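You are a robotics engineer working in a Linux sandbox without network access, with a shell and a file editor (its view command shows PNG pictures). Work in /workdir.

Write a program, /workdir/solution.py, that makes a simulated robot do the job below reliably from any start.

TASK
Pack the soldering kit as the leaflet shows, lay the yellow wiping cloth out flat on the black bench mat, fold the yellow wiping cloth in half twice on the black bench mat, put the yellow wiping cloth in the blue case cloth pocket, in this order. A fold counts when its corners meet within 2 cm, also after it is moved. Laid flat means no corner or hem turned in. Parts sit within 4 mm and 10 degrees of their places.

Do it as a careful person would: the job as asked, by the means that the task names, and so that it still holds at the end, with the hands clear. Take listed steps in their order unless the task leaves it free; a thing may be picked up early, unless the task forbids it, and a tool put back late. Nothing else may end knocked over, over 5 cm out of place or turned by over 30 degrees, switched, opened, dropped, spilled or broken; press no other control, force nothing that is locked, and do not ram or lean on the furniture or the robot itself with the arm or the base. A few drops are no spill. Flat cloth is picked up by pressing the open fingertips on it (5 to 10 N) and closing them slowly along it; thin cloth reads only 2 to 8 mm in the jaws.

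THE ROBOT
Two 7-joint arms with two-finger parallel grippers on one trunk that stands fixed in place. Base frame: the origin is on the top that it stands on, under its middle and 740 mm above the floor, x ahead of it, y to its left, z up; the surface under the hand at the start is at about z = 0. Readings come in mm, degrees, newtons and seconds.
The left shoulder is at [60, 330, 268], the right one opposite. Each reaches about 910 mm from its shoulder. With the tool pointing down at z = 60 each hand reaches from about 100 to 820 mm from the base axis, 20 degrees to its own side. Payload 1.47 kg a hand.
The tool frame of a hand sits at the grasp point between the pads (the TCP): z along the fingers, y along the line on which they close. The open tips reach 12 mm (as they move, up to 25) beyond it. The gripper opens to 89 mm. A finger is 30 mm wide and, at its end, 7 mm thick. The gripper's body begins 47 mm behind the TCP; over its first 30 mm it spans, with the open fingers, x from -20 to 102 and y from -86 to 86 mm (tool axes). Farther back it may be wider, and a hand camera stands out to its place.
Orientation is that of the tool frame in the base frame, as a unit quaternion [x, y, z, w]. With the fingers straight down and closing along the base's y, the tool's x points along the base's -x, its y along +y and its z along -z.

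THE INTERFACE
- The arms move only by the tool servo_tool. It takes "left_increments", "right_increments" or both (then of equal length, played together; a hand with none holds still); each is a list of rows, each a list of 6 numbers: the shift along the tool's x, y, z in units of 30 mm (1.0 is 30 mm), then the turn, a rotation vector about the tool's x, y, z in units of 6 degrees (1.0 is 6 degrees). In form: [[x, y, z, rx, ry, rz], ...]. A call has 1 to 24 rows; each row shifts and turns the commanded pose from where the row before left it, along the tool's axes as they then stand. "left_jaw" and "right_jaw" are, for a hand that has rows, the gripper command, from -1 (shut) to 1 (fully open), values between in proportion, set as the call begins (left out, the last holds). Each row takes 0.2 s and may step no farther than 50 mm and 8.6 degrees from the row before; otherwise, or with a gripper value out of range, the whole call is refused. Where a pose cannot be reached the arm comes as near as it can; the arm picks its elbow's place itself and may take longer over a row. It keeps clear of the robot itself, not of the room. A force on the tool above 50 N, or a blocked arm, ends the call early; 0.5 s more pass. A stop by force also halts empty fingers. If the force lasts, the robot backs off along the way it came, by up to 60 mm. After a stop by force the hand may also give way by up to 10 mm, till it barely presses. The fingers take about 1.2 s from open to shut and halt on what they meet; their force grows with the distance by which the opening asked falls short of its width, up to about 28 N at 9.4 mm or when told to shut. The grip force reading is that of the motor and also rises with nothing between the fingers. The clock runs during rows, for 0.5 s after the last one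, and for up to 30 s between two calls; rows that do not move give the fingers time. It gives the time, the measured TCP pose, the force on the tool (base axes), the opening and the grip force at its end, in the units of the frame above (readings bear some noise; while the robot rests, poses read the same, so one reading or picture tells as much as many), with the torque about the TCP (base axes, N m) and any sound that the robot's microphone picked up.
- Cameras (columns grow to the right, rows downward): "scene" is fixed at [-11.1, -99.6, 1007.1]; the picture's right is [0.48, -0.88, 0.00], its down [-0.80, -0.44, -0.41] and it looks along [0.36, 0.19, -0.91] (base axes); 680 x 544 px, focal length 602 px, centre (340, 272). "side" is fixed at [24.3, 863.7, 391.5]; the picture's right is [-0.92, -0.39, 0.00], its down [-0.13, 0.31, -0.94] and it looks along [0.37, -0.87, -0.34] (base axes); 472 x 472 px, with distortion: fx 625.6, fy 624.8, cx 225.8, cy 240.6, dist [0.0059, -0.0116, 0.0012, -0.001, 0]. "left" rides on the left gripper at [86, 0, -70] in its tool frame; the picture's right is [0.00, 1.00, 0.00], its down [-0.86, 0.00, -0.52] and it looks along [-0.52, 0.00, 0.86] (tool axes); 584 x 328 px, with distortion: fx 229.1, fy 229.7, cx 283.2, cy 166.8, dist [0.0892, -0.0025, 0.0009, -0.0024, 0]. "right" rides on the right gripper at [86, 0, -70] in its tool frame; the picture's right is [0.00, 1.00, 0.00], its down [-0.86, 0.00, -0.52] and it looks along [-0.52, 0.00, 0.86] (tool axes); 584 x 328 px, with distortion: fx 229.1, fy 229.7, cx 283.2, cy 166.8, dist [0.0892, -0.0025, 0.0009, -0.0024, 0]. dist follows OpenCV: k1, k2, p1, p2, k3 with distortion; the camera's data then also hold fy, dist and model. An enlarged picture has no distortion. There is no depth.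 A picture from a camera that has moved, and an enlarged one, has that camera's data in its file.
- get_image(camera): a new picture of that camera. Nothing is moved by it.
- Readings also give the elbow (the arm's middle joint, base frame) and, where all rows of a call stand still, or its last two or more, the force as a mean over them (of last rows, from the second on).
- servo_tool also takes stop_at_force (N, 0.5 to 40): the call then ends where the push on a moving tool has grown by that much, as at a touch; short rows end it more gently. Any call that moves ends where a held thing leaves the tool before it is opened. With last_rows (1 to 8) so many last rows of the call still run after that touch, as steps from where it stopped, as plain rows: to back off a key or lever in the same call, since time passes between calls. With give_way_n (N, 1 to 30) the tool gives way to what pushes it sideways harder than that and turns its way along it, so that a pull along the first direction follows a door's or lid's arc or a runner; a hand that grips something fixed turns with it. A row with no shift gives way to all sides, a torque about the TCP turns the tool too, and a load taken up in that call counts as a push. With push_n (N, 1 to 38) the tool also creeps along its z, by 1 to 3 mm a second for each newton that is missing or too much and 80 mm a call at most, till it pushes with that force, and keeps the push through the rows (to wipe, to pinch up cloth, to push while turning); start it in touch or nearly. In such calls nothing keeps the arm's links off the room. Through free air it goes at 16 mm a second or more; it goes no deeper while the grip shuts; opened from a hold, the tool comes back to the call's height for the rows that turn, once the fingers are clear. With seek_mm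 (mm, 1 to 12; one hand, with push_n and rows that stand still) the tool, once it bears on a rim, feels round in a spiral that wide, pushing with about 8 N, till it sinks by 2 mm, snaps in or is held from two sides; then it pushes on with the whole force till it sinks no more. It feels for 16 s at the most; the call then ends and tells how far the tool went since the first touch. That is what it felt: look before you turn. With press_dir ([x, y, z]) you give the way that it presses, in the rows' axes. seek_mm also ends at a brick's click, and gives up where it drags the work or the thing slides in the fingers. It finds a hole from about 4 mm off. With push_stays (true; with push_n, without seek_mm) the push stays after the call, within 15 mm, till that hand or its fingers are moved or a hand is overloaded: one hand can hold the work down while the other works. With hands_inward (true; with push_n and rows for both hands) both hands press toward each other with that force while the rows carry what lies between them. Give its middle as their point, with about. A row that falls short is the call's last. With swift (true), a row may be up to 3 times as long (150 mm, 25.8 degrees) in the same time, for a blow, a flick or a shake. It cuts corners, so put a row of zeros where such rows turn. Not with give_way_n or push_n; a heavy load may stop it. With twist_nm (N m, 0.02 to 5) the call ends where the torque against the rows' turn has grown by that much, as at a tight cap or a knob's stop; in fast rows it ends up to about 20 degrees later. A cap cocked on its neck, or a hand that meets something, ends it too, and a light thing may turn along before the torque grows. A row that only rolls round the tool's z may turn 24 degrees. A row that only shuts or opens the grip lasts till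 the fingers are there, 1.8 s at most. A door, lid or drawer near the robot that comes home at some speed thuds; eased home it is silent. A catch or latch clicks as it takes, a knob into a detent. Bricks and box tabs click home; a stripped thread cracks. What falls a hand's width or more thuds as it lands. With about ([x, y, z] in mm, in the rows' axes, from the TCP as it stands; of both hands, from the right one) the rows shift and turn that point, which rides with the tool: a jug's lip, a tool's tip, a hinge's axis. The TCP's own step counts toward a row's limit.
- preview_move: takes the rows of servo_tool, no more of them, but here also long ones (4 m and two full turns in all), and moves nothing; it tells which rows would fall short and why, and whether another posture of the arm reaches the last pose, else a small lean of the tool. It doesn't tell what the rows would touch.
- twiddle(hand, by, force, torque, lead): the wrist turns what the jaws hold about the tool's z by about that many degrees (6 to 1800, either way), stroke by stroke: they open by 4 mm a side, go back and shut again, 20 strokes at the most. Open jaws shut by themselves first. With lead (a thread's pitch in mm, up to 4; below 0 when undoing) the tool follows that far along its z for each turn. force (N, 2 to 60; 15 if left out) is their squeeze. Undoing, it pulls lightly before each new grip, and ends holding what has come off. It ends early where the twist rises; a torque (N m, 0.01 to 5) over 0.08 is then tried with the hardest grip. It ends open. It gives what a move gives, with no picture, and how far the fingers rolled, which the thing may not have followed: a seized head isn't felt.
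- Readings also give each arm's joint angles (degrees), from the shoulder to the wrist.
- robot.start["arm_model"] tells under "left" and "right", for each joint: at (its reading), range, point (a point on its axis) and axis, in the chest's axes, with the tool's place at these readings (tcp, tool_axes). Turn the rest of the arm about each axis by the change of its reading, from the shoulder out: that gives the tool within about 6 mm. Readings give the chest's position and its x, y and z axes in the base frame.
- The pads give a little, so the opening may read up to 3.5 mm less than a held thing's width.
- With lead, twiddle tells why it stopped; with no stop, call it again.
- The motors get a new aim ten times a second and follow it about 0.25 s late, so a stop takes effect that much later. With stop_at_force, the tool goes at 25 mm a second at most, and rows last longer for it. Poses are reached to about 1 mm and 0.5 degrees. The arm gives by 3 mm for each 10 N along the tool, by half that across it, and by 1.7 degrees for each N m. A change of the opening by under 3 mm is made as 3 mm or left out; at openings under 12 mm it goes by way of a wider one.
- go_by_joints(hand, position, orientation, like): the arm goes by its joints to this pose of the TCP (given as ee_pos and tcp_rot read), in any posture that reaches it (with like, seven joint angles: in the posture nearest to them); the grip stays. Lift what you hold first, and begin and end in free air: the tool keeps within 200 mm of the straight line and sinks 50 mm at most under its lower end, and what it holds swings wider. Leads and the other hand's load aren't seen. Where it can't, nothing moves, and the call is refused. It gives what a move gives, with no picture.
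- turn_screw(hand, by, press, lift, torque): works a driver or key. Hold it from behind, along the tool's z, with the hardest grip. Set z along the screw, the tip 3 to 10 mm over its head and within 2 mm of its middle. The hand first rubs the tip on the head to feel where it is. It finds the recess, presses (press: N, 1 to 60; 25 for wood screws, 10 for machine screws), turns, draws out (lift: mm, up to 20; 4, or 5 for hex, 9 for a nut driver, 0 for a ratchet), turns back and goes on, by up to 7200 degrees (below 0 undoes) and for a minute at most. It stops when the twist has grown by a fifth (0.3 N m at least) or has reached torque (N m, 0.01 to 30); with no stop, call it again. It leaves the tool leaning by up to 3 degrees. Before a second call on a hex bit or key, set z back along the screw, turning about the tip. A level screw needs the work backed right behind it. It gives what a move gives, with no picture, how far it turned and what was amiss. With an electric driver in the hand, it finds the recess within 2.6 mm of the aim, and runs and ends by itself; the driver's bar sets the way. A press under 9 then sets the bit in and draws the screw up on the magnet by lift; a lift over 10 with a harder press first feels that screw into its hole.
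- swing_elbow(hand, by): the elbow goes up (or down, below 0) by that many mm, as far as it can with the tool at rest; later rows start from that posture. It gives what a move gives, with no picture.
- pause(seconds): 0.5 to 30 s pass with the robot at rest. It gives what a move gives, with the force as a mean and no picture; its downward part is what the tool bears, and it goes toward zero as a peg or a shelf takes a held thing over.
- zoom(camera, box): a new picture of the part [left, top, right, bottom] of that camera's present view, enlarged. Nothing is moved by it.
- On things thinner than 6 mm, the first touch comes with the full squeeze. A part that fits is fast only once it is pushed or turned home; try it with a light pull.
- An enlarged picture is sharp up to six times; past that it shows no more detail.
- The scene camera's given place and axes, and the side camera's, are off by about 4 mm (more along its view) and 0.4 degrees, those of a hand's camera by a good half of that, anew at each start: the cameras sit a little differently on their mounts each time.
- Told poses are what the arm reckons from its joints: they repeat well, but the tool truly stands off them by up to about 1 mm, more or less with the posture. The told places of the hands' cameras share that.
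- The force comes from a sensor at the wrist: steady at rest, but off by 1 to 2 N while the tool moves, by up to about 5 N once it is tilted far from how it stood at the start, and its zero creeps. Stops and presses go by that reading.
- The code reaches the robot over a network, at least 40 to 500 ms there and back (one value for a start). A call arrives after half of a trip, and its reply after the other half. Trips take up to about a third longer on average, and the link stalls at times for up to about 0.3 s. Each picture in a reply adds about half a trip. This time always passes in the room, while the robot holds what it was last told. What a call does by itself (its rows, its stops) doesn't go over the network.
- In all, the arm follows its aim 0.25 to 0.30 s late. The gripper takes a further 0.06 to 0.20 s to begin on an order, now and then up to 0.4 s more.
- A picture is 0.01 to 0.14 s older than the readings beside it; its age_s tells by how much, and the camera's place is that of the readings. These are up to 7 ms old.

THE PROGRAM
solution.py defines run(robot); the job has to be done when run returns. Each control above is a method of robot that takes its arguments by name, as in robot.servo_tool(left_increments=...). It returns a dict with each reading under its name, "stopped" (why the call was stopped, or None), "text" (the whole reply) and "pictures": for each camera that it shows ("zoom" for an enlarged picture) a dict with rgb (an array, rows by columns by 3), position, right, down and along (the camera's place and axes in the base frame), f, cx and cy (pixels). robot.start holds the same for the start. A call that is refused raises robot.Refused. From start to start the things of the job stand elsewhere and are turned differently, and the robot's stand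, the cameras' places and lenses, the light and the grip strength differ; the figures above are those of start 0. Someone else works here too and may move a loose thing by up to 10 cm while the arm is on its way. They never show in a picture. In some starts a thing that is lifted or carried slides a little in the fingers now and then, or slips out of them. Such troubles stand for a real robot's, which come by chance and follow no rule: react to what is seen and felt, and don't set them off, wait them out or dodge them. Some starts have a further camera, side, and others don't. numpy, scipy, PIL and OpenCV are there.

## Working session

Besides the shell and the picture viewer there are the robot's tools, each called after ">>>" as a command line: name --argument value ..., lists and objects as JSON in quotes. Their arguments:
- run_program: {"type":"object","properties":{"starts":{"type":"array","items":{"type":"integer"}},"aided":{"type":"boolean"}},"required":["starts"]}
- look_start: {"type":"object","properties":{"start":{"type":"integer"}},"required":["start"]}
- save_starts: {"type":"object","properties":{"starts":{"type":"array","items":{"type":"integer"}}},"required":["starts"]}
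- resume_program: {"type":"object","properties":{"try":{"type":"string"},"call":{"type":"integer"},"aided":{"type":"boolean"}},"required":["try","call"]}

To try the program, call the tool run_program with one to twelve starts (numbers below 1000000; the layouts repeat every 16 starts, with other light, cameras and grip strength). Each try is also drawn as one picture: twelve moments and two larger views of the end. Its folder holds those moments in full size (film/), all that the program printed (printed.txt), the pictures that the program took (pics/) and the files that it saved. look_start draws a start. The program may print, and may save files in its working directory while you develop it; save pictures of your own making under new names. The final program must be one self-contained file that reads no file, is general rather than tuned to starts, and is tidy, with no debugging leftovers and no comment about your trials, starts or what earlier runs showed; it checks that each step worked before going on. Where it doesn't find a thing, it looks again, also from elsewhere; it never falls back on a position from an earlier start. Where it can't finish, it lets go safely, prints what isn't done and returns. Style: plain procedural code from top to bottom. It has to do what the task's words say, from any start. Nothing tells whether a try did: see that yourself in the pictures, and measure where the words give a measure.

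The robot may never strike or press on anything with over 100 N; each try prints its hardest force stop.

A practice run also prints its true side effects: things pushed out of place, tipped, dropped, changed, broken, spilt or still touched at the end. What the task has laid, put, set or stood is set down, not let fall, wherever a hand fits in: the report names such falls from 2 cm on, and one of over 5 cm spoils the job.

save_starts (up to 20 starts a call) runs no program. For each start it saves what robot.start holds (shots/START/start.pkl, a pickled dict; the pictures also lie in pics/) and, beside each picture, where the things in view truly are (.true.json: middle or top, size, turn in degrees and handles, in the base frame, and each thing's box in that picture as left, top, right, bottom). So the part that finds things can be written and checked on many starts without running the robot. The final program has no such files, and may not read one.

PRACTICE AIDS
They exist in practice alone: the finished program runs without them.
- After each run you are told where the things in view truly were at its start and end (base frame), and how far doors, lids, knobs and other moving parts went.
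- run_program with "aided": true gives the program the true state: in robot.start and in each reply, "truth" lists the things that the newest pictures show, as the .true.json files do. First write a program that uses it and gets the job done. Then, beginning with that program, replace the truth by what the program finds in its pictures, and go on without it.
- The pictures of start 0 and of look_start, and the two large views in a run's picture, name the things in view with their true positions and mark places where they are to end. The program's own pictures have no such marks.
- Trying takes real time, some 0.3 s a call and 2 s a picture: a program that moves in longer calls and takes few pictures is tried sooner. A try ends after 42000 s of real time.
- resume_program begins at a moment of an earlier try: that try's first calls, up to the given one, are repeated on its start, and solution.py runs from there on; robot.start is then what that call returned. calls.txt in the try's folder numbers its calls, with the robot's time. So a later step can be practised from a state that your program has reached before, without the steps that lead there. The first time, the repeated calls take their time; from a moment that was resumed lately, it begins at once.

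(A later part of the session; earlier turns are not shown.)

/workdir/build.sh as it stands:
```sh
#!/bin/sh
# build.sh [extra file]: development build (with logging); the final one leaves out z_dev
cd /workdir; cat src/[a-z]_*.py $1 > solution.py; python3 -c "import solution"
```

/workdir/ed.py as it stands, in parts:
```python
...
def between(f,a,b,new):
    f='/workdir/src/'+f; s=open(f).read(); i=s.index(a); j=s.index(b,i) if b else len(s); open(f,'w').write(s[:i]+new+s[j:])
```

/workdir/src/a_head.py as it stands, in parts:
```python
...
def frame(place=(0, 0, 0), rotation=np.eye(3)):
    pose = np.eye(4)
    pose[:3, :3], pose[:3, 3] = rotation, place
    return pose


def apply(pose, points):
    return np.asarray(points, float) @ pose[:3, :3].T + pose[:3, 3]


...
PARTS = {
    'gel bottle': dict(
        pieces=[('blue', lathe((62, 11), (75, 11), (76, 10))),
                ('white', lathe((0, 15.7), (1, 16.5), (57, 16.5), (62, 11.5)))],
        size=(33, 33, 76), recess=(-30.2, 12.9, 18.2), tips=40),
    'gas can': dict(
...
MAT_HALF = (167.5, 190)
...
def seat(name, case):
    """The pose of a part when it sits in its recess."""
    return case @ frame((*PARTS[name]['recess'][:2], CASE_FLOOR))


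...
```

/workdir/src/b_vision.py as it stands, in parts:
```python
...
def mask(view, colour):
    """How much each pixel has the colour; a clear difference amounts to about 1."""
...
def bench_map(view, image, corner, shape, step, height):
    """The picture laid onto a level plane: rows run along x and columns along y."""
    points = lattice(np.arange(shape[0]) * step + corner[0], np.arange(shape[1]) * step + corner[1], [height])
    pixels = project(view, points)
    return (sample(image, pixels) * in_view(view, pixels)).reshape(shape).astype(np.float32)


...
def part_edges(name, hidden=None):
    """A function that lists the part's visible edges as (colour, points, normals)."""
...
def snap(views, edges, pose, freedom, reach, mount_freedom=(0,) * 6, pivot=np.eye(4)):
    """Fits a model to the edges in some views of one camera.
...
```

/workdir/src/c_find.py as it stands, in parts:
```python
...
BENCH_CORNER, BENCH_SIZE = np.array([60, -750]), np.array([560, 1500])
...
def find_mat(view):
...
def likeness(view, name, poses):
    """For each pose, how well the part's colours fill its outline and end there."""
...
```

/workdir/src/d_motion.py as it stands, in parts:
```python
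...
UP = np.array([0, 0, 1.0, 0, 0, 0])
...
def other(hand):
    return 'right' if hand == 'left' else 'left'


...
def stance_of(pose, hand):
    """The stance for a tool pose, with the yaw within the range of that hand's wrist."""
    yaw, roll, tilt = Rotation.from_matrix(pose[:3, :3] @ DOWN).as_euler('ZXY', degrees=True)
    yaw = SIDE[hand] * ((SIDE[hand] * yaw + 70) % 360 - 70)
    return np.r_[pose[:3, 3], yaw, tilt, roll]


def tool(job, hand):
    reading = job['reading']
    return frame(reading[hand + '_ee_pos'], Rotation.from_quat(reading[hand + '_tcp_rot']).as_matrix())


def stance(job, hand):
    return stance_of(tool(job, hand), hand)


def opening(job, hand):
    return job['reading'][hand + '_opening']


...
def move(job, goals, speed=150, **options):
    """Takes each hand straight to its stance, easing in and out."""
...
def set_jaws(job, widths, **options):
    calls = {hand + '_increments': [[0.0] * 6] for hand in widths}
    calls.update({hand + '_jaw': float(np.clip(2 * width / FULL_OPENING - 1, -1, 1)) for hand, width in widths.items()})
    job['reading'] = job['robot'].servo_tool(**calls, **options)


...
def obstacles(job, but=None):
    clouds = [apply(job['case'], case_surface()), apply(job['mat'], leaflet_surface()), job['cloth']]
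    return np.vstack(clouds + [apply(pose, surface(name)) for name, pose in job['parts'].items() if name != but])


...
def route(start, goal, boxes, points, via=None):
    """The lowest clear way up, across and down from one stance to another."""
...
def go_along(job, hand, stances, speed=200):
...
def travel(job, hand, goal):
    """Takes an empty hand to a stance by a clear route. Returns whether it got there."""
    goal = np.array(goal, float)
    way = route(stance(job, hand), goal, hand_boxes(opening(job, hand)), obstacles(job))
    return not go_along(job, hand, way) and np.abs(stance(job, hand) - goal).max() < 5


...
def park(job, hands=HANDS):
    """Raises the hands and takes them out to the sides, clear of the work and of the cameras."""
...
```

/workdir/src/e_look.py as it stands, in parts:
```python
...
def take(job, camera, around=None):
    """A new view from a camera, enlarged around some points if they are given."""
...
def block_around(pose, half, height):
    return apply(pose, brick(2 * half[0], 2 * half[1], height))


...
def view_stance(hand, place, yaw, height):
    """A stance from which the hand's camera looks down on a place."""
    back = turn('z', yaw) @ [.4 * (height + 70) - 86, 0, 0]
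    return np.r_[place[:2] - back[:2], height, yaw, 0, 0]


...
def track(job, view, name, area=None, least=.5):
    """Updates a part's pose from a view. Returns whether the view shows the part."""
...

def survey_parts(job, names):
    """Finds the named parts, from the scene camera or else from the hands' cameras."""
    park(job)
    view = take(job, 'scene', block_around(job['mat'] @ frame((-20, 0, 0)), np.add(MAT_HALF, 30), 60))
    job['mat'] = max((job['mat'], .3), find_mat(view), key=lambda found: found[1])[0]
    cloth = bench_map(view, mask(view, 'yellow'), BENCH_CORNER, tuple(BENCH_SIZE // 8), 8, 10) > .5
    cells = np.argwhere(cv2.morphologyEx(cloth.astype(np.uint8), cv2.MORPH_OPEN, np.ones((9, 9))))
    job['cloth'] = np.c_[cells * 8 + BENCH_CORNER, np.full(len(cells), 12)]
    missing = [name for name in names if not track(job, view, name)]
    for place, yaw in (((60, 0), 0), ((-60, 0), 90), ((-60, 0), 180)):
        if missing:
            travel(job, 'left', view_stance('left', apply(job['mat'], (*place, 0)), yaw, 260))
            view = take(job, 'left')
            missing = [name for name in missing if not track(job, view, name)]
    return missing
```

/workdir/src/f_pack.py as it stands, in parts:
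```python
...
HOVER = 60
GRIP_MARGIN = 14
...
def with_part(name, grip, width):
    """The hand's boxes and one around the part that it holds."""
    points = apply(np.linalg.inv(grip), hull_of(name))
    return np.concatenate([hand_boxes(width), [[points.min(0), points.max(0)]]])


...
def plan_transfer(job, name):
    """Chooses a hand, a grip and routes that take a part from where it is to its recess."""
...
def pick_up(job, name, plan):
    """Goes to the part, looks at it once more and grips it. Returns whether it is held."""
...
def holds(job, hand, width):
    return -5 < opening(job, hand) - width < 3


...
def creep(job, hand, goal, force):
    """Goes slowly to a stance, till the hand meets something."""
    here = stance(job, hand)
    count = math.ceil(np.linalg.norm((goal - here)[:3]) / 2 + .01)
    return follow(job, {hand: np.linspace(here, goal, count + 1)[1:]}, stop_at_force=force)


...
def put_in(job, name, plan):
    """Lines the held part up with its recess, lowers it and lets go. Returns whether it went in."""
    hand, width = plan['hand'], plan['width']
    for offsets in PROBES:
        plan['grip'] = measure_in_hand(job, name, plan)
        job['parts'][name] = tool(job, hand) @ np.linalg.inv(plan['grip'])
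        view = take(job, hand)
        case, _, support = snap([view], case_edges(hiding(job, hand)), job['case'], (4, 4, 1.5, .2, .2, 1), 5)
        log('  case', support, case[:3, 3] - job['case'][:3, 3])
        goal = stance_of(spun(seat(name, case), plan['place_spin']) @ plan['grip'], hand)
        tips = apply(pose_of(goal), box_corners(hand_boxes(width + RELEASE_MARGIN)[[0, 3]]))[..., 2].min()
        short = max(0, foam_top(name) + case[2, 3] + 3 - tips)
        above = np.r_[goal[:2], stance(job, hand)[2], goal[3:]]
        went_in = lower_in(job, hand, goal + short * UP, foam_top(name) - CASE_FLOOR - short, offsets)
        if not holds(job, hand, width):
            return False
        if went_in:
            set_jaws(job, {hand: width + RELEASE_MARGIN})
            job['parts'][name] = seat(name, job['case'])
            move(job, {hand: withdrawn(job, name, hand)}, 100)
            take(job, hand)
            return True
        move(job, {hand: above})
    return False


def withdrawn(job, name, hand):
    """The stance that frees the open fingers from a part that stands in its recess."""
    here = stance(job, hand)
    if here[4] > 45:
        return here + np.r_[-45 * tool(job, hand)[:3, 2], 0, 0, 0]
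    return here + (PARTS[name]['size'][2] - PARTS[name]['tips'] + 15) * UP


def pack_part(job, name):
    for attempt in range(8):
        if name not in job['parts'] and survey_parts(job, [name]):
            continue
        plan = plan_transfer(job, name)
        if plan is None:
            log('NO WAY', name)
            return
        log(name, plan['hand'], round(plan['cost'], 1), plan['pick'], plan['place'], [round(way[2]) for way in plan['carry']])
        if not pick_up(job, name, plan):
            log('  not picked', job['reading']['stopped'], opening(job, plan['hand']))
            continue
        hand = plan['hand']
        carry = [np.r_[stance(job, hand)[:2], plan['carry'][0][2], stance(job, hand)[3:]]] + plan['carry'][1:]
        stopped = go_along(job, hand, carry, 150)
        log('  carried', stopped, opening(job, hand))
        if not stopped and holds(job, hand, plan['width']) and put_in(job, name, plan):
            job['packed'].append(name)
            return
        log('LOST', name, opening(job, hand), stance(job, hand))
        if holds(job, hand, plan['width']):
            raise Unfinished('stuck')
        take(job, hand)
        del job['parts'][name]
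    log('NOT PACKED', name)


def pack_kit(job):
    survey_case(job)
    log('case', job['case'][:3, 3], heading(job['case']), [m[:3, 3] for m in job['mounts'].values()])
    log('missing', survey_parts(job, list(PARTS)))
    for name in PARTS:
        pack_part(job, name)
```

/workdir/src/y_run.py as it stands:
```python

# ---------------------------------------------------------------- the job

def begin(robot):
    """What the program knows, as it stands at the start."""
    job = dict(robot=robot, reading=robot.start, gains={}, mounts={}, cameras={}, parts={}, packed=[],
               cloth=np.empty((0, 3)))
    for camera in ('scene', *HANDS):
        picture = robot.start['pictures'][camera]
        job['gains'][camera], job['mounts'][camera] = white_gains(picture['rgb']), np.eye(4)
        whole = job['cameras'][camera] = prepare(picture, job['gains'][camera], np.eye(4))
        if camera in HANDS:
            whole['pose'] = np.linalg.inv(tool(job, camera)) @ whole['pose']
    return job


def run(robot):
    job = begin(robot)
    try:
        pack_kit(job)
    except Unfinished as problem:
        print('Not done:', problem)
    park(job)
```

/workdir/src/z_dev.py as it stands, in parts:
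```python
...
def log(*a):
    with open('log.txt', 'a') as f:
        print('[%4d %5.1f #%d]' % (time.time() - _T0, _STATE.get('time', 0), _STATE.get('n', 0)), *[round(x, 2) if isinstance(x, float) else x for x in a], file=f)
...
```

View /workdir/v/m.png

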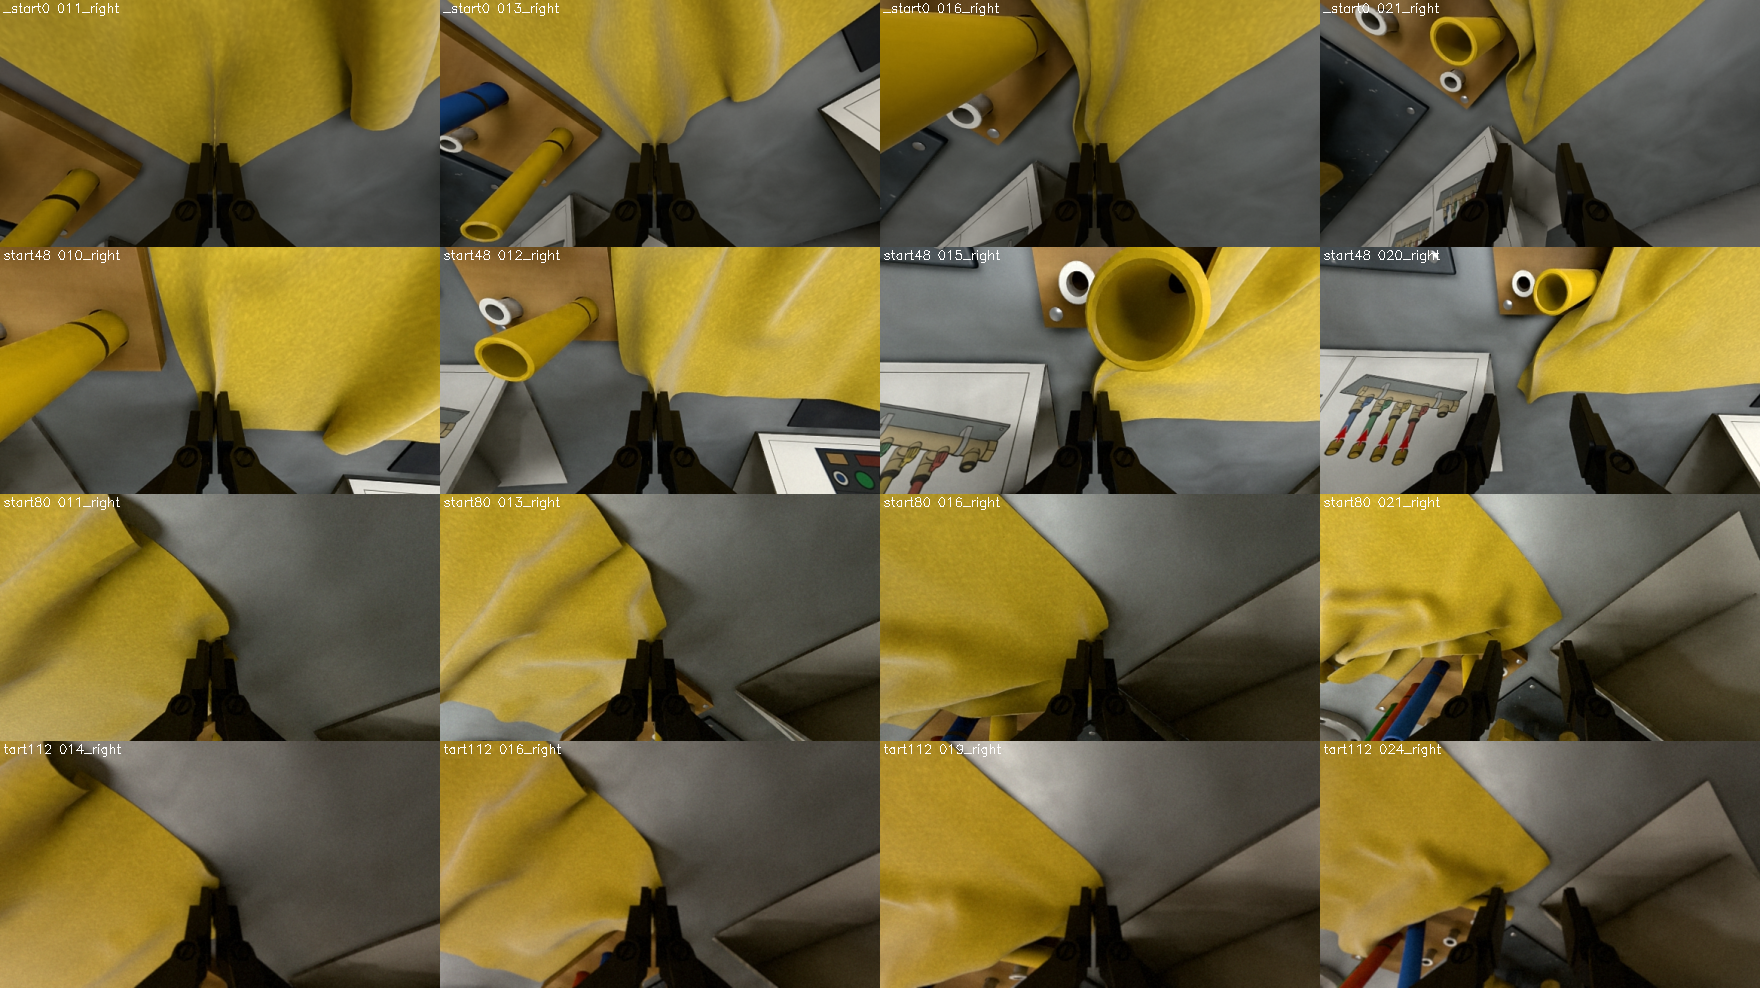

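```bash
cd /workdir && cat ed.py && python3 - <<'E'
from ed import *
between('e_look.py','def survey_parts','@@END@@','') if False else None
s=open('src/e_look.py').read()
i=s.index('def survey_parts')
s=s[:i]+'''def lookouts(job):
    """Views of the mat and of the case from the hands' cameras, taken one by one as they are asked for."""
    for hand, base, place, yaw in (('left', 'mat', (-70, 30), 90), ('right', 'mat', (-70, -60), -90),
                                   ('left', 'mat', (0, 0), 0), ('left', 'case', (0, 0), 90)):
        park(job, [other(hand)])
        travel(job, hand, view_stance(hand, apply(job[base], (*place, 0)), yaw, 230))
        yield take(job, hand)


def survey_parts(job, names):
    """Finds the named parts, from the scene camera or else from the hands' cameras. Returns the missing ones."""
    park(job)
    view = take(job, 'scene', block_around(job['mat'] @ frame((-20, 0, 0)), np.add(MAT_HALF, 30), 60))
    job['mat'] = max((job['mat'], .3), find_mat(view), key=lambda found: found[1])[0]
    cloth = bench_map(view, mask(view, 'yellow'), BENCH_CORNER, tuple(BENCH_SIZE // 8), 8, 10) > .5
    cells = np.argwhere(cv2.morphologyEx(cloth.astype(np.uint8), cv2.MORPH_OPEN, np.ones((9, 9))))
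    job['cloth'] = np.c_[cells * 8 + BENCH_CORNER, np.full(len(cells), 12)]
    missing = [name for name in names if not track(job, view, name)]
    for view in lookouts(job) if missing else ():
        missing = [name for name in missing if not track(job, view, name)]
        if not missing:
            break
    return missing
'''
open('src/e_look.py','w').write(s)

s=open('src/f_pack.py').read()
s=s.replace('''            move(job, {hand: withdrawn(job, name, hand)}, 100)
            take(job, hand)
            return True''','''            move(job, {hand: withdrawn(job, name, hand)}, 100)
            log('  seated', *sits(job, take(job, hand), name))
            return True''')
i=s.index('def pack_part'); j=s.index('def pack_kit')
s=s[:i]+'''def sits(job, view, name):
    """Whether a view shows the part in its recess."""
    target = seat(name, job['case'])
    pose, _, support = snap([view], part_edges(name), target, (2, 2, 2, 2, 2, 0), 3.5)
    top = (0, 0, PARTS[name]['size'][2])
    return support, apply(pose, top) - apply(target, top), likeness(view, name, pose[None])[0]


def put_back(job, name, plan):
    """Sets the held part down where it was taken from."""
    hand = plan['hand']
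    goal = stance_of(plan['rest'] @ plan['grip'], hand)
    boxes = with_part(name, plan['grip'], plan['width'])
    way = route(stance(job, hand), goal + 25 * UP, boxes, obstacles(job, but=name))
    go_along(job, hand, way, 150)
    creep(job, hand, goal - 10 * UP, 4)
    set_jaws(job, {hand: plan['width'] + GRIP_MARGIN})
    move(job, {hand: stance(job, hand) + HOVER * UP})


def pack_part(job, name):
    for _ in range(6):
        if name not in job['parts'] and survey_parts(job, [name]):
            continue
        plan = plan_transfer(job, name)
        if plan is None:
            log('NO WAY', name)
            return
        log(name, plan['hand'], round(plan['cost'], 1), plan['pick'], plan['place'], [round(way[2]) for way in plan['carry']])
        if not pick_up(job, name, plan):
            log('  not picked', job['reading']['stopped'], opening(job, plan['hand']))
            continue
        hand = plan['hand']
        plan['rest'] = tool(job, hand) @ np.linalg.inv(plan['grip'])
        carry = [np.r_[stance(job, hand)[:2], plan['carry'][0][2], stance(job, hand)[3:]]] + plan['carry'][1:]
        stopped = go_along(job, hand, carry, 150)
        log('  carried', stopped, opening(job, hand))
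        if not stopped and holds(job, hand, plan['width']) and put_in(job, name, plan):
            job['packed'].append(name)
            return
        log('LOST', name, opening(job, hand), stance(job, hand))
        if holds(job, hand, plan['width']):
            put_back(job, name, plan)
        del job['parts'][name]
    log('NOT PACKED', name)


'''+s[j:]
open('src/f_pack.py','w').write(s)
s=open('src/y_run.py').read()
s=s.replace('''        print('Not done:', problem)
    park(job)
''','''        print('Not done:', problem)
    park(job)
    take(job, 'scene')
    pickle.dump({k: v for k, v in job.items() if k != 'robot'}, open('job.pkl', 'wb'))
''')
open('src/y_run.py','w').write(s)
E
./build.sh && echo ok
```

```text
def sub(f,a,b,n=1):
    f='/workdir/src/'+f; s=open(f).read(); assert a in s,(f,a); open(f,'w').write(s.replace(a,b) if n==0 else s.replace(a,b,n))
def between(f,a,b,new):
    f='/workdir/src/'+f; s=open(f).read(); i=s.index(a); j=s.index(b,i) if b else len(s); open(f,'w').write(s[:i]+new+s[j:])
ok
```

>>> run_program --starts '[0,2,3,5,8,10,11,12,13,14]' --aided true

```text
start 0: the program ran to its end; ended at 1178 s after 711 calls; force stops 0; side effects: none; picture: runs/011_start0/film.png
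truly, at the start (base frame, mm): orange gas can middle [416.0, -84.0, 55.0], turned -84.0 degrees; heat gel bottle middle [418.0, 152.0, 40.0], turned -45.0 degrees; red fitting brush middle [262.0, 80.0, 13.0], turned -93.0 degrees; blue fitting brush middle [235.0, 25.0, 13.0], turned -85.0 degrees; small flux tin middle [388.0, 42.0, 18.0], turned 101.0 degrees; green solder reel middle [335.0, 143.0, 23.0], turned 116.0 degrees; red tape spool middle [408.0, -26.0, 14.0], turned -177.0 degrees; brown abrasive block middle [288.0, -53.0, 15.0], turned -81.0 degrees; small olive box middle [221.0, 145.0, 16.0], turned 37.0 degrees; yellow wiping cloth middle [309.0, -221.0, 6.0], its own corners [[175.0, -148.0, 3.0], [168.0, -327.0, 1.0], [441.0, -354.0, 1.0], [446.0, -119.0, 4.0]], 64% lying open; black bench mat top [322.0, 0.0, 2.0], turned 90.0 degrees; blue case cloth pocket top [431.0, 330.0, 4.0], turned 90.0 degrees; soldering kit leaflet middle [595.0, -10.0, 133.0], turned -90.0 degrees; yellow pipe tail middle [363.0, -386.0, 49.0], turned 90.0 degrees; blue pipe tail middle [311.0, -386.0, 49.0], turned 90.0 degrees; blue soldering case middle [345.0, 330.0, 19.0], turned -90.0 degrees
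truly, at the end (base frame, mm): orange gas can middle [314.0, 405.0, 57.0], turned -85.0 degrees; heat gel bottle middle [315.0, 343.0, 42.0], turned -45.0 degrees; red fitting brush middle [313.0, 98.0, 13.0], turned 89.0 degrees; blue fitting brush middle [315.0, 248.0, 64.0], turned 180.0 degrees; small flux tin middle [253.0, 400.0, 20.0], turned 103.0 degrees; green solder reel middle [252.0, 326.0, 25.0], turned 86.0 degrees; red tape spool middle [251.0, 259.0, 16.0], turned -164.0 degrees; brown abrasive block middle [197.0, 378.0, 17.0], turned -90.0 degrees; small olive box middle [196.0, 275.0, 18.0], turned 90.0 degrees; yellow wiping cloth middle [309.0, -221.0, 6.0], its own corners [[175.0, -148.0, 3.0], [168.0, -327.0, 1.0], [441.0, -354.0, 1.0], [446.0, -119.0, 4.0]], 64% lying open; black bench mat top [322.0, 0.0, 2.0], turned 90.0 degrees; blue case cloth pocket top [431.0, 330.0, 4.0], turned 90.0 degrees; manifold leaflet middle [509.0, -670.0, 133.0], turned -90.0 degrees; new cartridge middle [205.0, 665.0, 30.0], turned 90.0 degrees; blue pipe tail middle [311.0, -386.0, 49.0], turned 90.0 degrees; yellow pipe tail middle [363.0, -386.0, 49.0], turned 90.0 degrees

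start 2: the program ran to its end; ended at 438 s after 267 calls; force stops 0; side effects: none; picture: runs/011_start2/film.png
truly, at the start (base frame, mm): orange gas can middle [353.0, -46.0, 55.0], turned 63.0 degrees; heat gel bottle middle [300.0, 157.0, 40.0], turned 151.0 degrees; red fitting brush middle [269.0, 68.0, 13.0], turned -103.0 degrees; blue fitting brush middle [240.0, -13.0, 13.0], turned -92.0 degrees; small flux tin middle [386.0, 68.0, 18.0], turned -91.0 degrees; green solder reel middle [393.0, 159.0, 23.0], turned 167.0 degrees; red tape spool middle [424.0, -3.0, 14.0], turned -36.0 degrees; brown abrasive block middle [174.0, -62.0, 15.0], turned -7.0 degrees; small olive box middle [197.0, 145.0, 16.0], turned -27.0 degrees; yellow wiping cloth middle [309.0, -221.0, 6.0], its own corners [[175.0, -148.0, 3.0], [168.0, -327.0, 1.0], [441.0, -354.0, 1.0], [446.0, -119.0, 4.0]], 64% lying open; black bench mat top [322.0, 0.0, 2.0], turned 90.0 degrees; blue case cloth pocket top [431.0, 330.0, 4.0], turned 90.0 degrees; soldering kit leaflet middle [595.0, -10.0, 133.0], turned -90.0 degrees; yellow pipe tail middle [363.0, -386.0, 49.0], turned 90.0 degrees; blue pipe tail middle [311.0, -386.0, 49.0], turned 90.0 degrees; red pipe tail middle [259.0, -386.0, 49.0], turned 90.0 degrees
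truly, at the end (base frame, mm): orange gas can middle [316.0, 404.0, 57.0], turned 64.0 degrees; heat gel bottle middle [315.0, 343.0, 42.0], turned 150.0 degrees; red fitting brush middle [314.0, 292.0, 64.0], turned 180.0 degrees; blue fitting brush middle [315.0, 248.0, 64.0], turned 177.0 degrees; small flux tin middle [253.0, 400.0, 20.0], turned -96.0 degrees; green solder reel middle [253.0, 326.0, 25.0], turned 168.0 degrees; red tape spool middle [254.0, 257.0, 16.0], turned -38.0 degrees; brown abrasive block middle [196.0, 378.0, 17.0], turned -90.0 degrees; small olive box middle [196.0, 275.0, 18.0], turned -90.0 degrees; yellow wiping cloth middle [309.0, -221.0, 6.0], its own corners [[175.0, -148.0, 3.0], [168.0, -327.0, 1.0], [441.0, -354.0, 1.0], [446.0, -119.0, 4.0]], 64% lying open; black bench mat top [322.0, 0.0, 2.0], turned 90.0 degrees; blue case cloth pocket top [431.0, 330.0, 4.0], turned 90.0 degrees; manifold leaflet middle [509.0, -670.0, 133.0], turned -90.0 degrees; new cartridge middle [205.0, 665.0, 30.0], turned 90.0 degrees; push-fit stop end middle [194.0, -553.0, 15.0], turned 90.0 degrees; blue pipe tail middle [311.0, -386.0, 49.0], turned 90.0 degrees

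start 3: the program ran to its end; ended at 469 s after 301 calls; force stops 0; side effects: none; picture: runs/011_start3/film.png
truly, at the start (base frame, mm): orange gas can middle [390.0, 126.0, 55.0], turned 40.0 degrees; heat gel bottle middle [376.0, 191.0, 40.0], turned 178.0 degrees; red fitting brush middle [274.0, 161.0, 13.0], turned -105.0 degrees; blue fitting brush middle [270.0, 102.0, 13.0], turned -94.0 degrees; small flux tin middle [361.0, 23.0, 18.0], turned -59.0 degrees; green solder reel middle [417.0, 265.0, 23.0], turned 90.0 degrees; red tape spool middle [172.0, 187.0, 14.0], turned -177.0 degrees; brown abrasive block middle [213.0, 31.0, 15.0], turned -50.0 degrees; small olive box middle [217.0, 251.0, 16.0], turned -154.0 degrees; yellow wiping cloth middle [257.0, -123.0, 10.0], its own corners [[124.0, -45.0, 1.0], [117.0, -227.0, 1.0], [390.0, -250.0, 1.0], [392.0, -16.0, 3.0]], 64% lying open; black bench mat top [322.0, 100.0, 2.0], turned 90.0 degrees; blue case cloth pocket top [431.0, 430.0, 4.0], turned 90.0 degrees; soldering kit leaflet middle [595.0, 90.0, 133.0], turned -90.0 degrees; blue soldering case middle [345.0, 430.0, 19.0], turned -90.0 degrees; yellow pipe tail middle [363.0, -286.0, 49.0], turned 90.0 degrees; blue pipe tail middle [311.0, -286.0, 49.0], turned 90.0 degrees
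truly, at the end (base frame, mm): orange gas can middle [315.0, 504.0, 57.0], turned 41.0 degrees; heat gel bottle middle [315.0, 444.0, 42.0], turned 178.0 degrees; red fitting brush middle [314.0, 392.0, 64.0], turned 180.0 degrees; blue fitting brush middle [315.0, 348.0, 64.0], turned 178.0 degrees; small flux tin middle [253.0, 500.0, 20.0], turned -58.0 degrees; green solder reel middle [253.0, 425.0, 25.0], turned 90.0 degrees; red tape spool middle [252.0, 357.0, 16.0], turned -176.0 degrees; brown abrasive block middle [196.0, 478.0, 17.0], turned -90.0 degrees; small olive box middle [195.0, 374.0, 18.0], turned -90.0 degrees; yellow wiping cloth middle [257.0, -123.0, 10.0], its own corners [[124.0, -45.0, 1.0], [117.0, -227.0, 1.0], [390.0, -250.0, 1.0], [392.0, -16.0, 3.0]], 64% lying open; black bench mat top [322.0, 100.0, 2.0], turned 90.0 degrees; blue case cloth pocket top [431.0, 430.0, 4.0], turned 90.0 degrees; manifold leaflet middle [509.0, -570.0, 133.0], turned -90.0 degrees; yellow valve handle middle [188.0, -610.0, 10.0], turned -99.0 degrees; blue soldering case middle [345.0, 430.0, 19.0], turned -90.0 degrees; white pipe liner middle [311.0, -334.0, 17.0], turned 90.0 degrees

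start 5: the program ran to its end; ended at 771 s after 433 calls; force stops 0; side effects: none; picture: runs/011_start5/film.png
truly, at the start (base frame, mm): orange gas can middle [145.0, -132.0, 54.0], turned -35.0 degrees; heat gel bottle middle [379.0, -120.0, 40.0], turned -20.0 degrees; red fitting brush middle [277.0, -82.0, 13.0], turned -87.0 degrees; blue fitting brush middle [264.0, -140.0, 13.0], turned -88.0 degrees; small flux tin middle [361.0, -231.0, 18.0], turned -56.0 degrees; green solder reel middle [396.0, -11.0, 23.0], turned 60.0 degrees; red tape spool middle [308.0, -7.0, 14.0], turned 142.0 degrees; brown abrasive block middle [266.0, -235.0, 15.0], turned 95.0 degrees; small olive box middle [193.0, 25.0, 16.0], turned -14.0 degrees; yellow wiping cloth middle [297.0, -385.0, 9.0], its own corners [[164.0, -305.0, 3.0], [154.0, -486.0, 1.0], [426.0, -516.0, 1.0], [434.0, -282.0, 3.0]], 64% lying open; black bench mat top [323.0, -150.0, 2.0], turned 90.0 degrees; blue case cloth pocket top [431.0, 180.0, 4.0], turned 90.0 degrees; yellow pipe tail middle [363.0, -536.0, 49.0], turned 90.0 degrees; blue pipe tail middle [311.0, -536.0, 49.0], turned 90.0 degrees; soldering kit leaflet middle [595.0, -160.0, 133.0], turned -90.0 degrees; white pipe liner middle [363.0, -584.0, 17.0], turned 90.0 degrees
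truly, at the end (base frame, mm): orange gas can middle [143.0, -132.0, 54.0], turned -33.0 degrees; heat gel bottle middle [316.0, 192.0, 42.0], turned -18.0 degrees; red fitting brush middle [315.0, 142.0, 64.0], turned 179.0 degrees; blue fitting brush middle [264.0, -140.0, 13.0], turned -88.0 degrees; small flux tin middle [255.0, 250.0, 20.0], turned -53.0 degrees; green solder reel middle [424.0, 21.0, 25.0], turned 140.0 degrees; red tape spool middle [252.0, 107.0, 16.0], turned 155.0 degrees; brown abrasive block middle [196.0, 228.0, 17.0], turned 90.0 degrees; small olive box middle [196.0, 126.0, 18.0], turned -90.0 degrees; yellow wiping cloth middle [297.0, -385.0, 9.0], its own corners [[164.0, -305.0, 3.0], [154.0, -486.0, 1.0], [426.0, -516.0, 1.0], [434.0, -282.0, 3.0]], 64% lying open; black bench mat top [323.0, -150.0, 2.0], turned 90.0 degrees; blue case cloth pocket top [431.0, 180.0, 4.0], turned 90.0 degrees; pressure reducer leaflet middle [468.0, 655.0, 133.0], turned -90.0 degrees; blue pipe tail middle [311.0, -536.0, 49.0], turned 90.0 degrees; yellow pipe tail middle [363.0, -536.0, 49.0], turned 90.0 degrees; red pipe tail middle [259.0, -536.0, 49.0], turned 90.0 degrees

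start 8: the program ran to its end; ended at 473 s after 276 calls; force stops 0; side effects: none; picture: runs/011_start8/film.png
truly, at the start (base frame, mm): orange gas can middle [393.0, 209.0, 55.0], turned 156.0 degrees; heat gel bottle middle [258.0, 232.0, 40.0], turned -124.0 degrees; red fitting brush middle [275.0, 175.0, 13.0], turned -90.0 degrees; blue fitting brush middle [278.0, 135.0, 13.0], turned -90.0 degrees; small flux tin middle [440.0, 27.0, 18.0], turned -74.0 degrees; green solder reel middle [411.0, 129.0, 23.0], turned -109.0 degrees; red tape spool middle [297.0, 6.0, 14.0], turned -52.0 degrees; brown abrasive block middle [185.0, 56.0, 15.0], turned 13.0 degrees; small olive box middle [153.0, 169.0, 16.0], turned -138.0 degrees; yellow wiping cloth middle [262.0, -131.0, 9.0], its own corners [[128.0, -57.0, 1.0], [123.0, -239.0, 1.0], [396.0, -259.0, 1.0], [395.0, -24.0, 3.0]], 63% lying open; black bench mat top [322.0, 100.0, 2.0], turned 90.0 degrees; blue case cloth pocket top [431.0, 430.0, 4.0], turned 90.0 degrees; blue soldering case middle [345.0, 430.0, 19.0], turned -90.0 degrees; soldering kit leaflet middle [595.0, 90.0, 133.0], turned -90.0 degrees; yellow pipe tail middle [363.0, -286.0, 49.0], turned 90.0 degrees; blue pipe tail middle [311.0, -286.0, 49.0], turned 90.0 degrees
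truly, at the end (base frame, mm): orange gas can middle [314.0, 504.0, 57.0], turned 157.0 degrees; heat gel bottle middle [314.0, 443.0, 42.0], turned -124.0 degrees; red fitting brush middle [314.0, 391.0, 64.0], turned -180.0 degrees; blue fitting brush middle [315.0, 349.0, 64.0], turned 180.0 degrees; small flux tin middle [253.0, 501.0, 20.0], turned -75.0 degrees; green solder reel middle [253.0, 426.0, 25.0], turned -109.0 degrees; red tape spool middle [253.0, 357.0, 16.0], turned -51.0 degrees; brown abrasive block middle [196.0, 477.0, 17.0], turned 91.0 degrees; small olive box middle [196.0, 375.0, 18.0], turned -91.0 degrees; yellow wiping cloth middle [262.0, -131.0, 9.0], its own corners [[128.0, -57.0, 1.0], [123.0, -239.0, 1.0], [396.0, -259.0, 1.0], [395.0, -24.0, 3.0]], 63% lying open; black bench mat top [322.0, 100.0, 2.0], turned 90.0 degrees; blue case cloth pocket top [431.0, 430.0, 4.0], turned 90.0 degrees; manifold leaflet middle [509.0, -570.0, 133.0], turned -90.0 degrees; yellow valve handle middle [188.0, -610.0, 10.0], turned -99.0 degrees; blue soldering case middle [345.0, 430.0, 19.0], turned -90.0 degrees; push-fit stop end middle [194.0, -453.0, 15.0], turned 90.0 degrees

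start 10: the program ran to its end; ended at 473 s after 339 calls; force stops 0; side effects: none; picture: runs/011_start10/film.png
truly, at the start (base frame, mm): orange gas can middle [400.0, 23.0, 55.0], turned 100.0 degrees; heat gel bottle middle [413.0, 119.0, 40.0], turned 48.0 degrees; red fitting brush middle [272.0, 64.0, 13.0], turned -105.0 degrees; blue fitting brush middle [273.0, -33.0, 13.0], turned -107.0 degrees; small flux tin middle [423.0, -58.0, 18.0], turned -27.0 degrees; green solder reel middle [290.0, 146.0, 23.0], turned 38.0 degrees; red tape spool middle [149.0, 45.0, 14.0], turned -128.0 degrees; brown abrasive block middle [146.0, -36.0, 15.0], turned 162.0 degrees; small olive box middle [182.0, 160.0, 16.0], turned 69.0 degrees; yellow wiping cloth middle [309.0, -221.0, 6.0], its own corners [[175.0, -148.0, 3.0], [168.0, -327.0, 1.0], [441.0, -354.0, 1.0], [446.0, -119.0, 4.0]], 64% lying open; black bench mat top [322.0, 0.0, 2.0], turned 90.0 degrees; blue case cloth pocket top [431.0, 330.0, 4.0], turned 90.0 degrees; blue soldering case middle [345.0, 330.0, 19.0], turned -90.0 degrees; soldering kit leaflet middle [595.0, -10.0, 133.0], turned -90.0 degrees; yellow pipe tail middle [363.0, -386.0, 49.0], turned 90.0 degrees; blue pipe tail middle [311.0, -386.0, 49.0], turned 90.0 degrees
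truly, at the end (base frame, mm): orange gas can middle [316.0, 404.0, 57.0], turned 99.0 degrees; heat gel bottle middle [314.0, 343.0, 42.0], turned 48.0 degrees; red fitting brush middle [316.0, 293.0, 64.0], turned -176.0 degrees; blue fitting brush middle [315.0, 248.0, 64.0], turned -179.0 degrees; small flux tin middle [253.0, 401.0, 20.0], turned -30.0 degrees; green solder reel middle [253.0, 325.0, 25.0], turned 38.0 degrees; red tape spool middle [253.0, 257.0, 16.0], turned -132.0 degrees; brown abrasive block middle [197.0, 378.0, 17.0], turned 90.0 degrees; small olive box middle [196.0, 276.0, 18.0], turned 90.0 degrees; yellow wiping cloth middle [309.0, -221.0, 6.0], its own corners [[175.0, -148.0, 3.0], [168.0, -327.0, 1.0], [441.0, -354.0, 1.0], [446.0, -119.0, 4.0]], 64% lying open; black bench mat top [322.0, 0.0, 2.0], turned 90.0 degrees; blue case cloth pocket top [431.0, 330.0, 4.0], turned 90.0 degrees; manifold leaflet middle [509.0, -670.0, 133.0], turned -90.0 degrees; new cartridge middle [205.0, 665.0, 30.0], turned 90.0 degrees; pressure reducer leaflet middle [468.0, 805.0, 133.0], turned -90.0 degrees; blue pipe tail middle [311.0, -386.0, 49.0], turned 90.0 degrees

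start 11: the program ran to its end; ended at 397 s after 236 calls; force stops 0; side effects: none; picture: runs/011_start11/film.png
truly, at the start (base frame, mm): orange gas can middle [417.0, -236.0, 55.0], turned -126.0 degrees; heat gel bottle middle [177.0, -150.0, 40.0], turned 168.0 degrees; red fitting brush middle [275.0, -120.0, 13.0], turned -89.0 degrees; blue fitting brush middle [278.0, -178.0, 13.0], turned -83.0 degrees; small flux tin middle [385.0, -163.0, 18.0], turned 90.0 degrees; green solder reel middle [430.0, -90.0, 23.0], turned 159.0 degrees; red tape spool middle [346.0, -257.0, 14.0], turned 71.0 degrees; brown abrasive block middle [208.0, -238.0, 15.0], turned 170.0 degrees; small olive box middle [268.0, -49.0, 16.0], turned -135.0 degrees; yellow wiping cloth middle [309.0, -421.0, 6.0], its own corners [[175.0, -348.0, 3.0], [167.0, -527.0, 1.0], [441.0, -554.0, 1.0], [446.0, -320.0, 4.0]], 64% lying open; black bench mat top [322.0, -200.0, 2.0], turned 90.0 degrees; blue case cloth pocket top [431.0, 130.0, 4.0], turned 90.0 degrees; yellow pipe tail middle [363.0, -586.0, 49.0], turned 90.0 degrees; soldering kit leaflet middle [595.0, -210.0, 133.0], turned -90.0 degrees; blue pipe tail middle [311.0, -586.0, 49.0], turned 90.0 degrees; red pipe tail middle [259.0, -586.0, 49.0], turned 90.0 degrees
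truly, at the end (base frame, mm): orange gas can middle [314.0, 205.0, 57.0], turned -124.0 degrees; heat gel bottle middle [314.0, 143.0, 42.0], turned 169.0 degrees; red fitting brush middle [315.0, 91.0, 64.0], turned -179.0 degrees; blue fitting brush middle [315.0, 48.0, 64.0], turned -179.0 degrees; small flux tin middle [253.0, 200.0, 20.0], turned 90.0 degrees; green solder reel middle [252.0, 127.0, 25.0], turned 161.0 degrees; red tape spool middle [252.0, 58.0, 16.0], turned 74.0 degrees; brown abrasive block middle [196.0, 177.0, 17.0], turned 91.0 degrees; small olive box middle [196.0, 75.0, 18.0], turned -90.0 degrees; yellow wiping cloth middle [309.0, -421.0, 6.0], its own corners [[175.0, -348.0, 3.0], [167.0, -527.0, 1.0], [441.0, -554.0, 1.0], [446.0, -320.0, 4.0]], 64% lying open; black bench mat top [322.0, -200.0, 2.0], turned 90.0 degrees; blue case cloth pocket top [431.0, 130.0, 4.0], turned 90.0 degrees; pressure reducer leaflet middle [469.0, 605.0, 133.0], turned -90.0 degrees; blue pipe tail middle [311.0, -586.0, 49.0], turned 90.0 degrees; yellow pipe tail middle [363.0, -586.0, 49.0], turned 90.0 degrees; red pipe tail middle [259.0, -586.0, 49.0], turned 90.0 degrees

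start 12: the program ran to its end; ended at 370 s after 242 calls; force stops 0; side effects: none; picture: runs/011_start12/film.png
truly, at the start (base frame, mm): orange gas can middle [455.0, -57.0, 55.0], turned 147.0 degrees; heat gel bottle middle [426.0, 22.0, 40.0], turned 18.0 degrees; red fitting brush middle [281.0, 63.0, 13.0], turned -71.0 degrees; blue fitting brush middle [280.0, 0.0, 13.0], turned -90.0 degrees; small flux tin middle [353.0, -80.0, 18.0], turned 10.0 degrees; green solder reel middle [382.0, 130.0, 23.0], turned -97.0 degrees; red tape spool middle [153.0, -70.0, 14.0], turned 13.0 degrees; brown abrasive block middle [244.0, -71.0, 15.0], turned 41.0 degrees; small olive box middle [214.0, 135.0, 16.0], turned -163.0 degrees; yellow wiping cloth middle [309.0, -221.0, 6.0], its own corners [[175.0, -148.0, 3.0], [168.0, -327.0, 1.0], [441.0, -354.0, 1.0], [446.0, -119.0, 4.0]], 64% lying open; black bench mat top [322.0, 0.0, 2.0], turned 90.0 degrees; blue case cloth pocket top [431.0, 330.0, 4.0], turned 90.0 degrees; yellow pipe tail middle [363.0, -386.0, 49.0], turned 90.0 degrees; blue pipe tail middle [311.0, -386.0, 49.0], turned 90.0 degrees; soldering kit leaflet middle [595.0, -10.0, 133.0], turned -90.0 degrees; red pipe tail middle [259.0, -386.0, 49.0], turned 90.0 degrees
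truly, at the end (base frame, mm): orange gas can middle [314.0, 404.0, 57.0], turned 148.0 degrees; heat gel bottle middle [316.0, 343.0, 42.0], turned 17.0 degrees; red fitting brush middle [315.0, 292.0, 64.0], turned 179.0 degrees; blue fitting brush middle [315.0, 247.0, 64.0], turned 167.0 degrees; small flux tin middle [252.0, 400.0, 20.0], turned 11.0 degrees; green solder reel middle [252.0, 326.0, 25.0], turned -97.0 degrees; red tape spool middle [252.0, 257.0, 16.0], turned 15.0 degrees; brown abrasive block middle [195.0, 379.0, 17.0], turned 90.0 degrees; small olive box middle [196.0, 274.0, 18.0], turned -90.0 degrees; yellow wiping cloth middle [309.0, -221.0, 6.0], its own corners [[175.0, -148.0, 3.0], [168.0, -327.0, 1.0], [441.0, -354.0, 1.0], [446.0, -119.0, 4.0]], 64% lying open; black bench mat top [322.0, 0.0, 2.0], turned 90.0 degrees; blue case cloth pocket top [431.0, 330.0, 4.0], turned 90.0 degrees; manifold leaflet middle [509.0, -670.0, 133.0], turned -90.0 degrees; push-fit stop end middle [194.0, -553.0, 15.0], turned 90.0 degrees; blue pipe tail middle [311.0, -386.0, 49.0], turned 90.0 degrees; yellow pipe tail middle [363.0, -386.0, 49.0], turned 90.0 degrees

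start 13: the program ran to its end; ended at 376 s after 260 calls; force stops 0; side effects: none; picture: runs/011_start13/film.png
truly, at the start (base frame, mm): orange gas can middle [250.0, 136.0, 55.0], turned -14.0 degrees; heat gel bottle middle [410.0, 126.0, 40.0], turned 23.0 degrees; red fitting brush middle [288.0, 69.0, 13.0], turned -90.0 degrees; blue fitting brush middle [286.0, -3.0, 13.0], turned -90.0 degrees; small flux tin middle [402.0, 56.0, 18.0], turned -2.0 degrees; green solder reel middle [356.0, -70.0, 23.0], turned 85.0 degrees; red tape spool middle [154.0, 45.0, 14.0], turned 54.0 degrees; brown abrasive block middle [247.0, -91.0, 15.0], turned -33.0 degrees; small olive box middle [165.0, 146.0, 16.0], turned -16.0 degrees; yellow wiping cloth middle [339.0, -221.0, 10.0], its own corners [[207.0, -139.0, 3.0], [196.0, -319.0, 1.0], [468.0, -352.0, 1.0], [479.0, -119.0, 3.0]], 64% lying open; black bench mat top [323.0, 0.0, 2.0], turned 90.0 degrees; blue case cloth pocket top [431.0, 330.0, 4.0], turned 90.0 degrees; blue soldering case middle [345.0, 330.0, 19.0], turned -90.0 degrees; soldering kit leaflet middle [595.0, -10.0, 133.0], turned -90.0 degrees; yellow pipe tail middle [363.0, -386.0, 49.0], turned 90.0 degrees; blue pipe tail middle [311.0, -386.0, 49.0], turned 90.0 degrees
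truly, at the end (base frame, mm): orange gas can middle [316.0, 403.0, 57.0], turned -13.0 degrees; heat gel bottle middle [314.0, 343.0, 42.0], turned 23.0 degrees; red fitting brush middle [315.0, 292.0, 64.0], turned 173.0 degrees; blue fitting brush middle [315.0, 248.0, 64.0], turned 175.0 degrees; small flux tin middle [253.0, 400.0, 20.0], turned -4.0 degrees; green solder reel middle [253.0, 326.0, 25.0], turned 85.0 degrees; red tape spool middle [254.0, 257.0, 16.0], turned 52.0 degrees; brown abrasive block middle [196.0, 377.0, 17.0], turned -90.0 degrees; small olive box middle [196.0, 275.0, 18.0], turned -90.0 degrees; yellow wiping cloth middle [339.0, -221.0, 10.0], its own corners [[207.0, -139.0, 3.0], [196.0, -319.0, 1.0], [468.0, -352.0, 1.0], [479.0, -119.0, 3.0]], 64% lying open; black bench mat top [323.0, 0.0, 2.0], turned 90.0 degrees; blue case cloth pocket top [432.0, 330.0, 4.0], turned 90.0 degrees; manifold leaflet middle [509.0, -670.0, 133.0], turned -90.0 degrees; push-fit stop end middle [194.0, -553.0, 15.0], turned 90.0 degrees; blue pipe tail middle [311.0, -386.0, 49.0], turned 90.0 degrees; yellow pipe tail middle [363.0, -386.0, 49.0], turned 90.0 degrees

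start 14: the program ran to its end; ended at 858 s after 472 calls; force stops 0; side effects: none; picture: runs/011_start14/film.png
truly, at the start (base frame, mm): orange gas can middle [407.0, 72.0, 55.0], turned -15.0 degrees; heat gel bottle middle [372.0, 142.0, 40.0], turned 36.0 degrees; red fitting brush middle [303.0, 54.0, 13.0], turned -81.0 degrees; blue fitting brush middle [368.0, -4.0, 13.0], turned -90.0 degrees; small flux tin middle [161.0, 74.0, 18.0], turned 126.0 degrees; green solder reel middle [298.0, 134.0, 23.0], turned 163.0 degrees; red tape spool middle [263.0, -79.0, 14.0], turned -82.0 degrees; brown abrasive block middle [201.0, -99.0, 15.0], turned -98.0 degrees; small olive box middle [215.0, 148.0, 16.0], turned -6.0 degrees; yellow wiping cloth middle [335.0, -220.0, 10.0], its own corners [[215.0, -136.0, 16.0], [192.0, -320.0, 1.0], [464.0, -350.0, 1.0], [475.0, -121.0, 3.0]], 64% lying open; black bench mat top [322.0, 0.0, 2.0], turned 90.0 degrees; blue case cloth pocket top [431.0, 330.0, 4.0], turned 90.0 degrees; soldering kit leaflet middle [595.0, -10.0, 133.0], turned -90.0 degrees; blue soldering case middle [345.0, 330.0, 19.0], turned -90.0 degrees; yellow pipe tail middle [363.0, -386.0, 49.0], turned 90.0 degrees; blue pipe tail middle [311.0, -386.0, 49.0], turned 90.0 degrees
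truly, at the end (base frame, mm): orange gas can middle [322.0, 407.0, 57.0], turned -15.0 degrees; heat gel bottle middle [322.0, 346.0, 42.0], turned 37.0 degrees; red fitting brush middle [303.0, 54.0, 13.0], turned -81.0 degrees; blue fitting brush middle [322.0, 251.0, 64.0], turned 180.0 degrees; small flux tin middle [261.0, 404.0, 20.0], turned 149.0 degrees; green solder reel middle [262.0, 330.0, 25.0], turned 158.0 degrees; red tape spool middle [258.0, 261.0, 16.0], turned -81.0 degrees; brown abrasive block middle [212.0, 345.0, 37.0], turned -65.0 degrees; small olive box middle [202.0, 278.0, 18.0], turned -91.0 degrees; yellow wiping cloth middle [335.0, -220.0, 10.0], its own corners [[209.0, -130.0, 4.0], [192.0, -320.0, 1.0], [464.0, -350.0, 1.0], [475.0, -121.0, 3.0]], 64% lying open; black bench mat top [322.0, 0.0, 2.0], turned 90.0 degrees; blue case cloth pocket top [439.0, 333.0, 4.0], turned 90.0 degrees; manifold leaflet middle [509.0, -670.0, 133.0], turned -90.0 degrees; new cartridge middle [205.0, 665.0, 30.0], turned 90.0 degrees; blue pipe tail middle [311.0, -386.0, 49.0], turned 90.0 degrees; push-fit stop end middle [182.0, -606.0, 15.0], turned 90.0 degrees
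```

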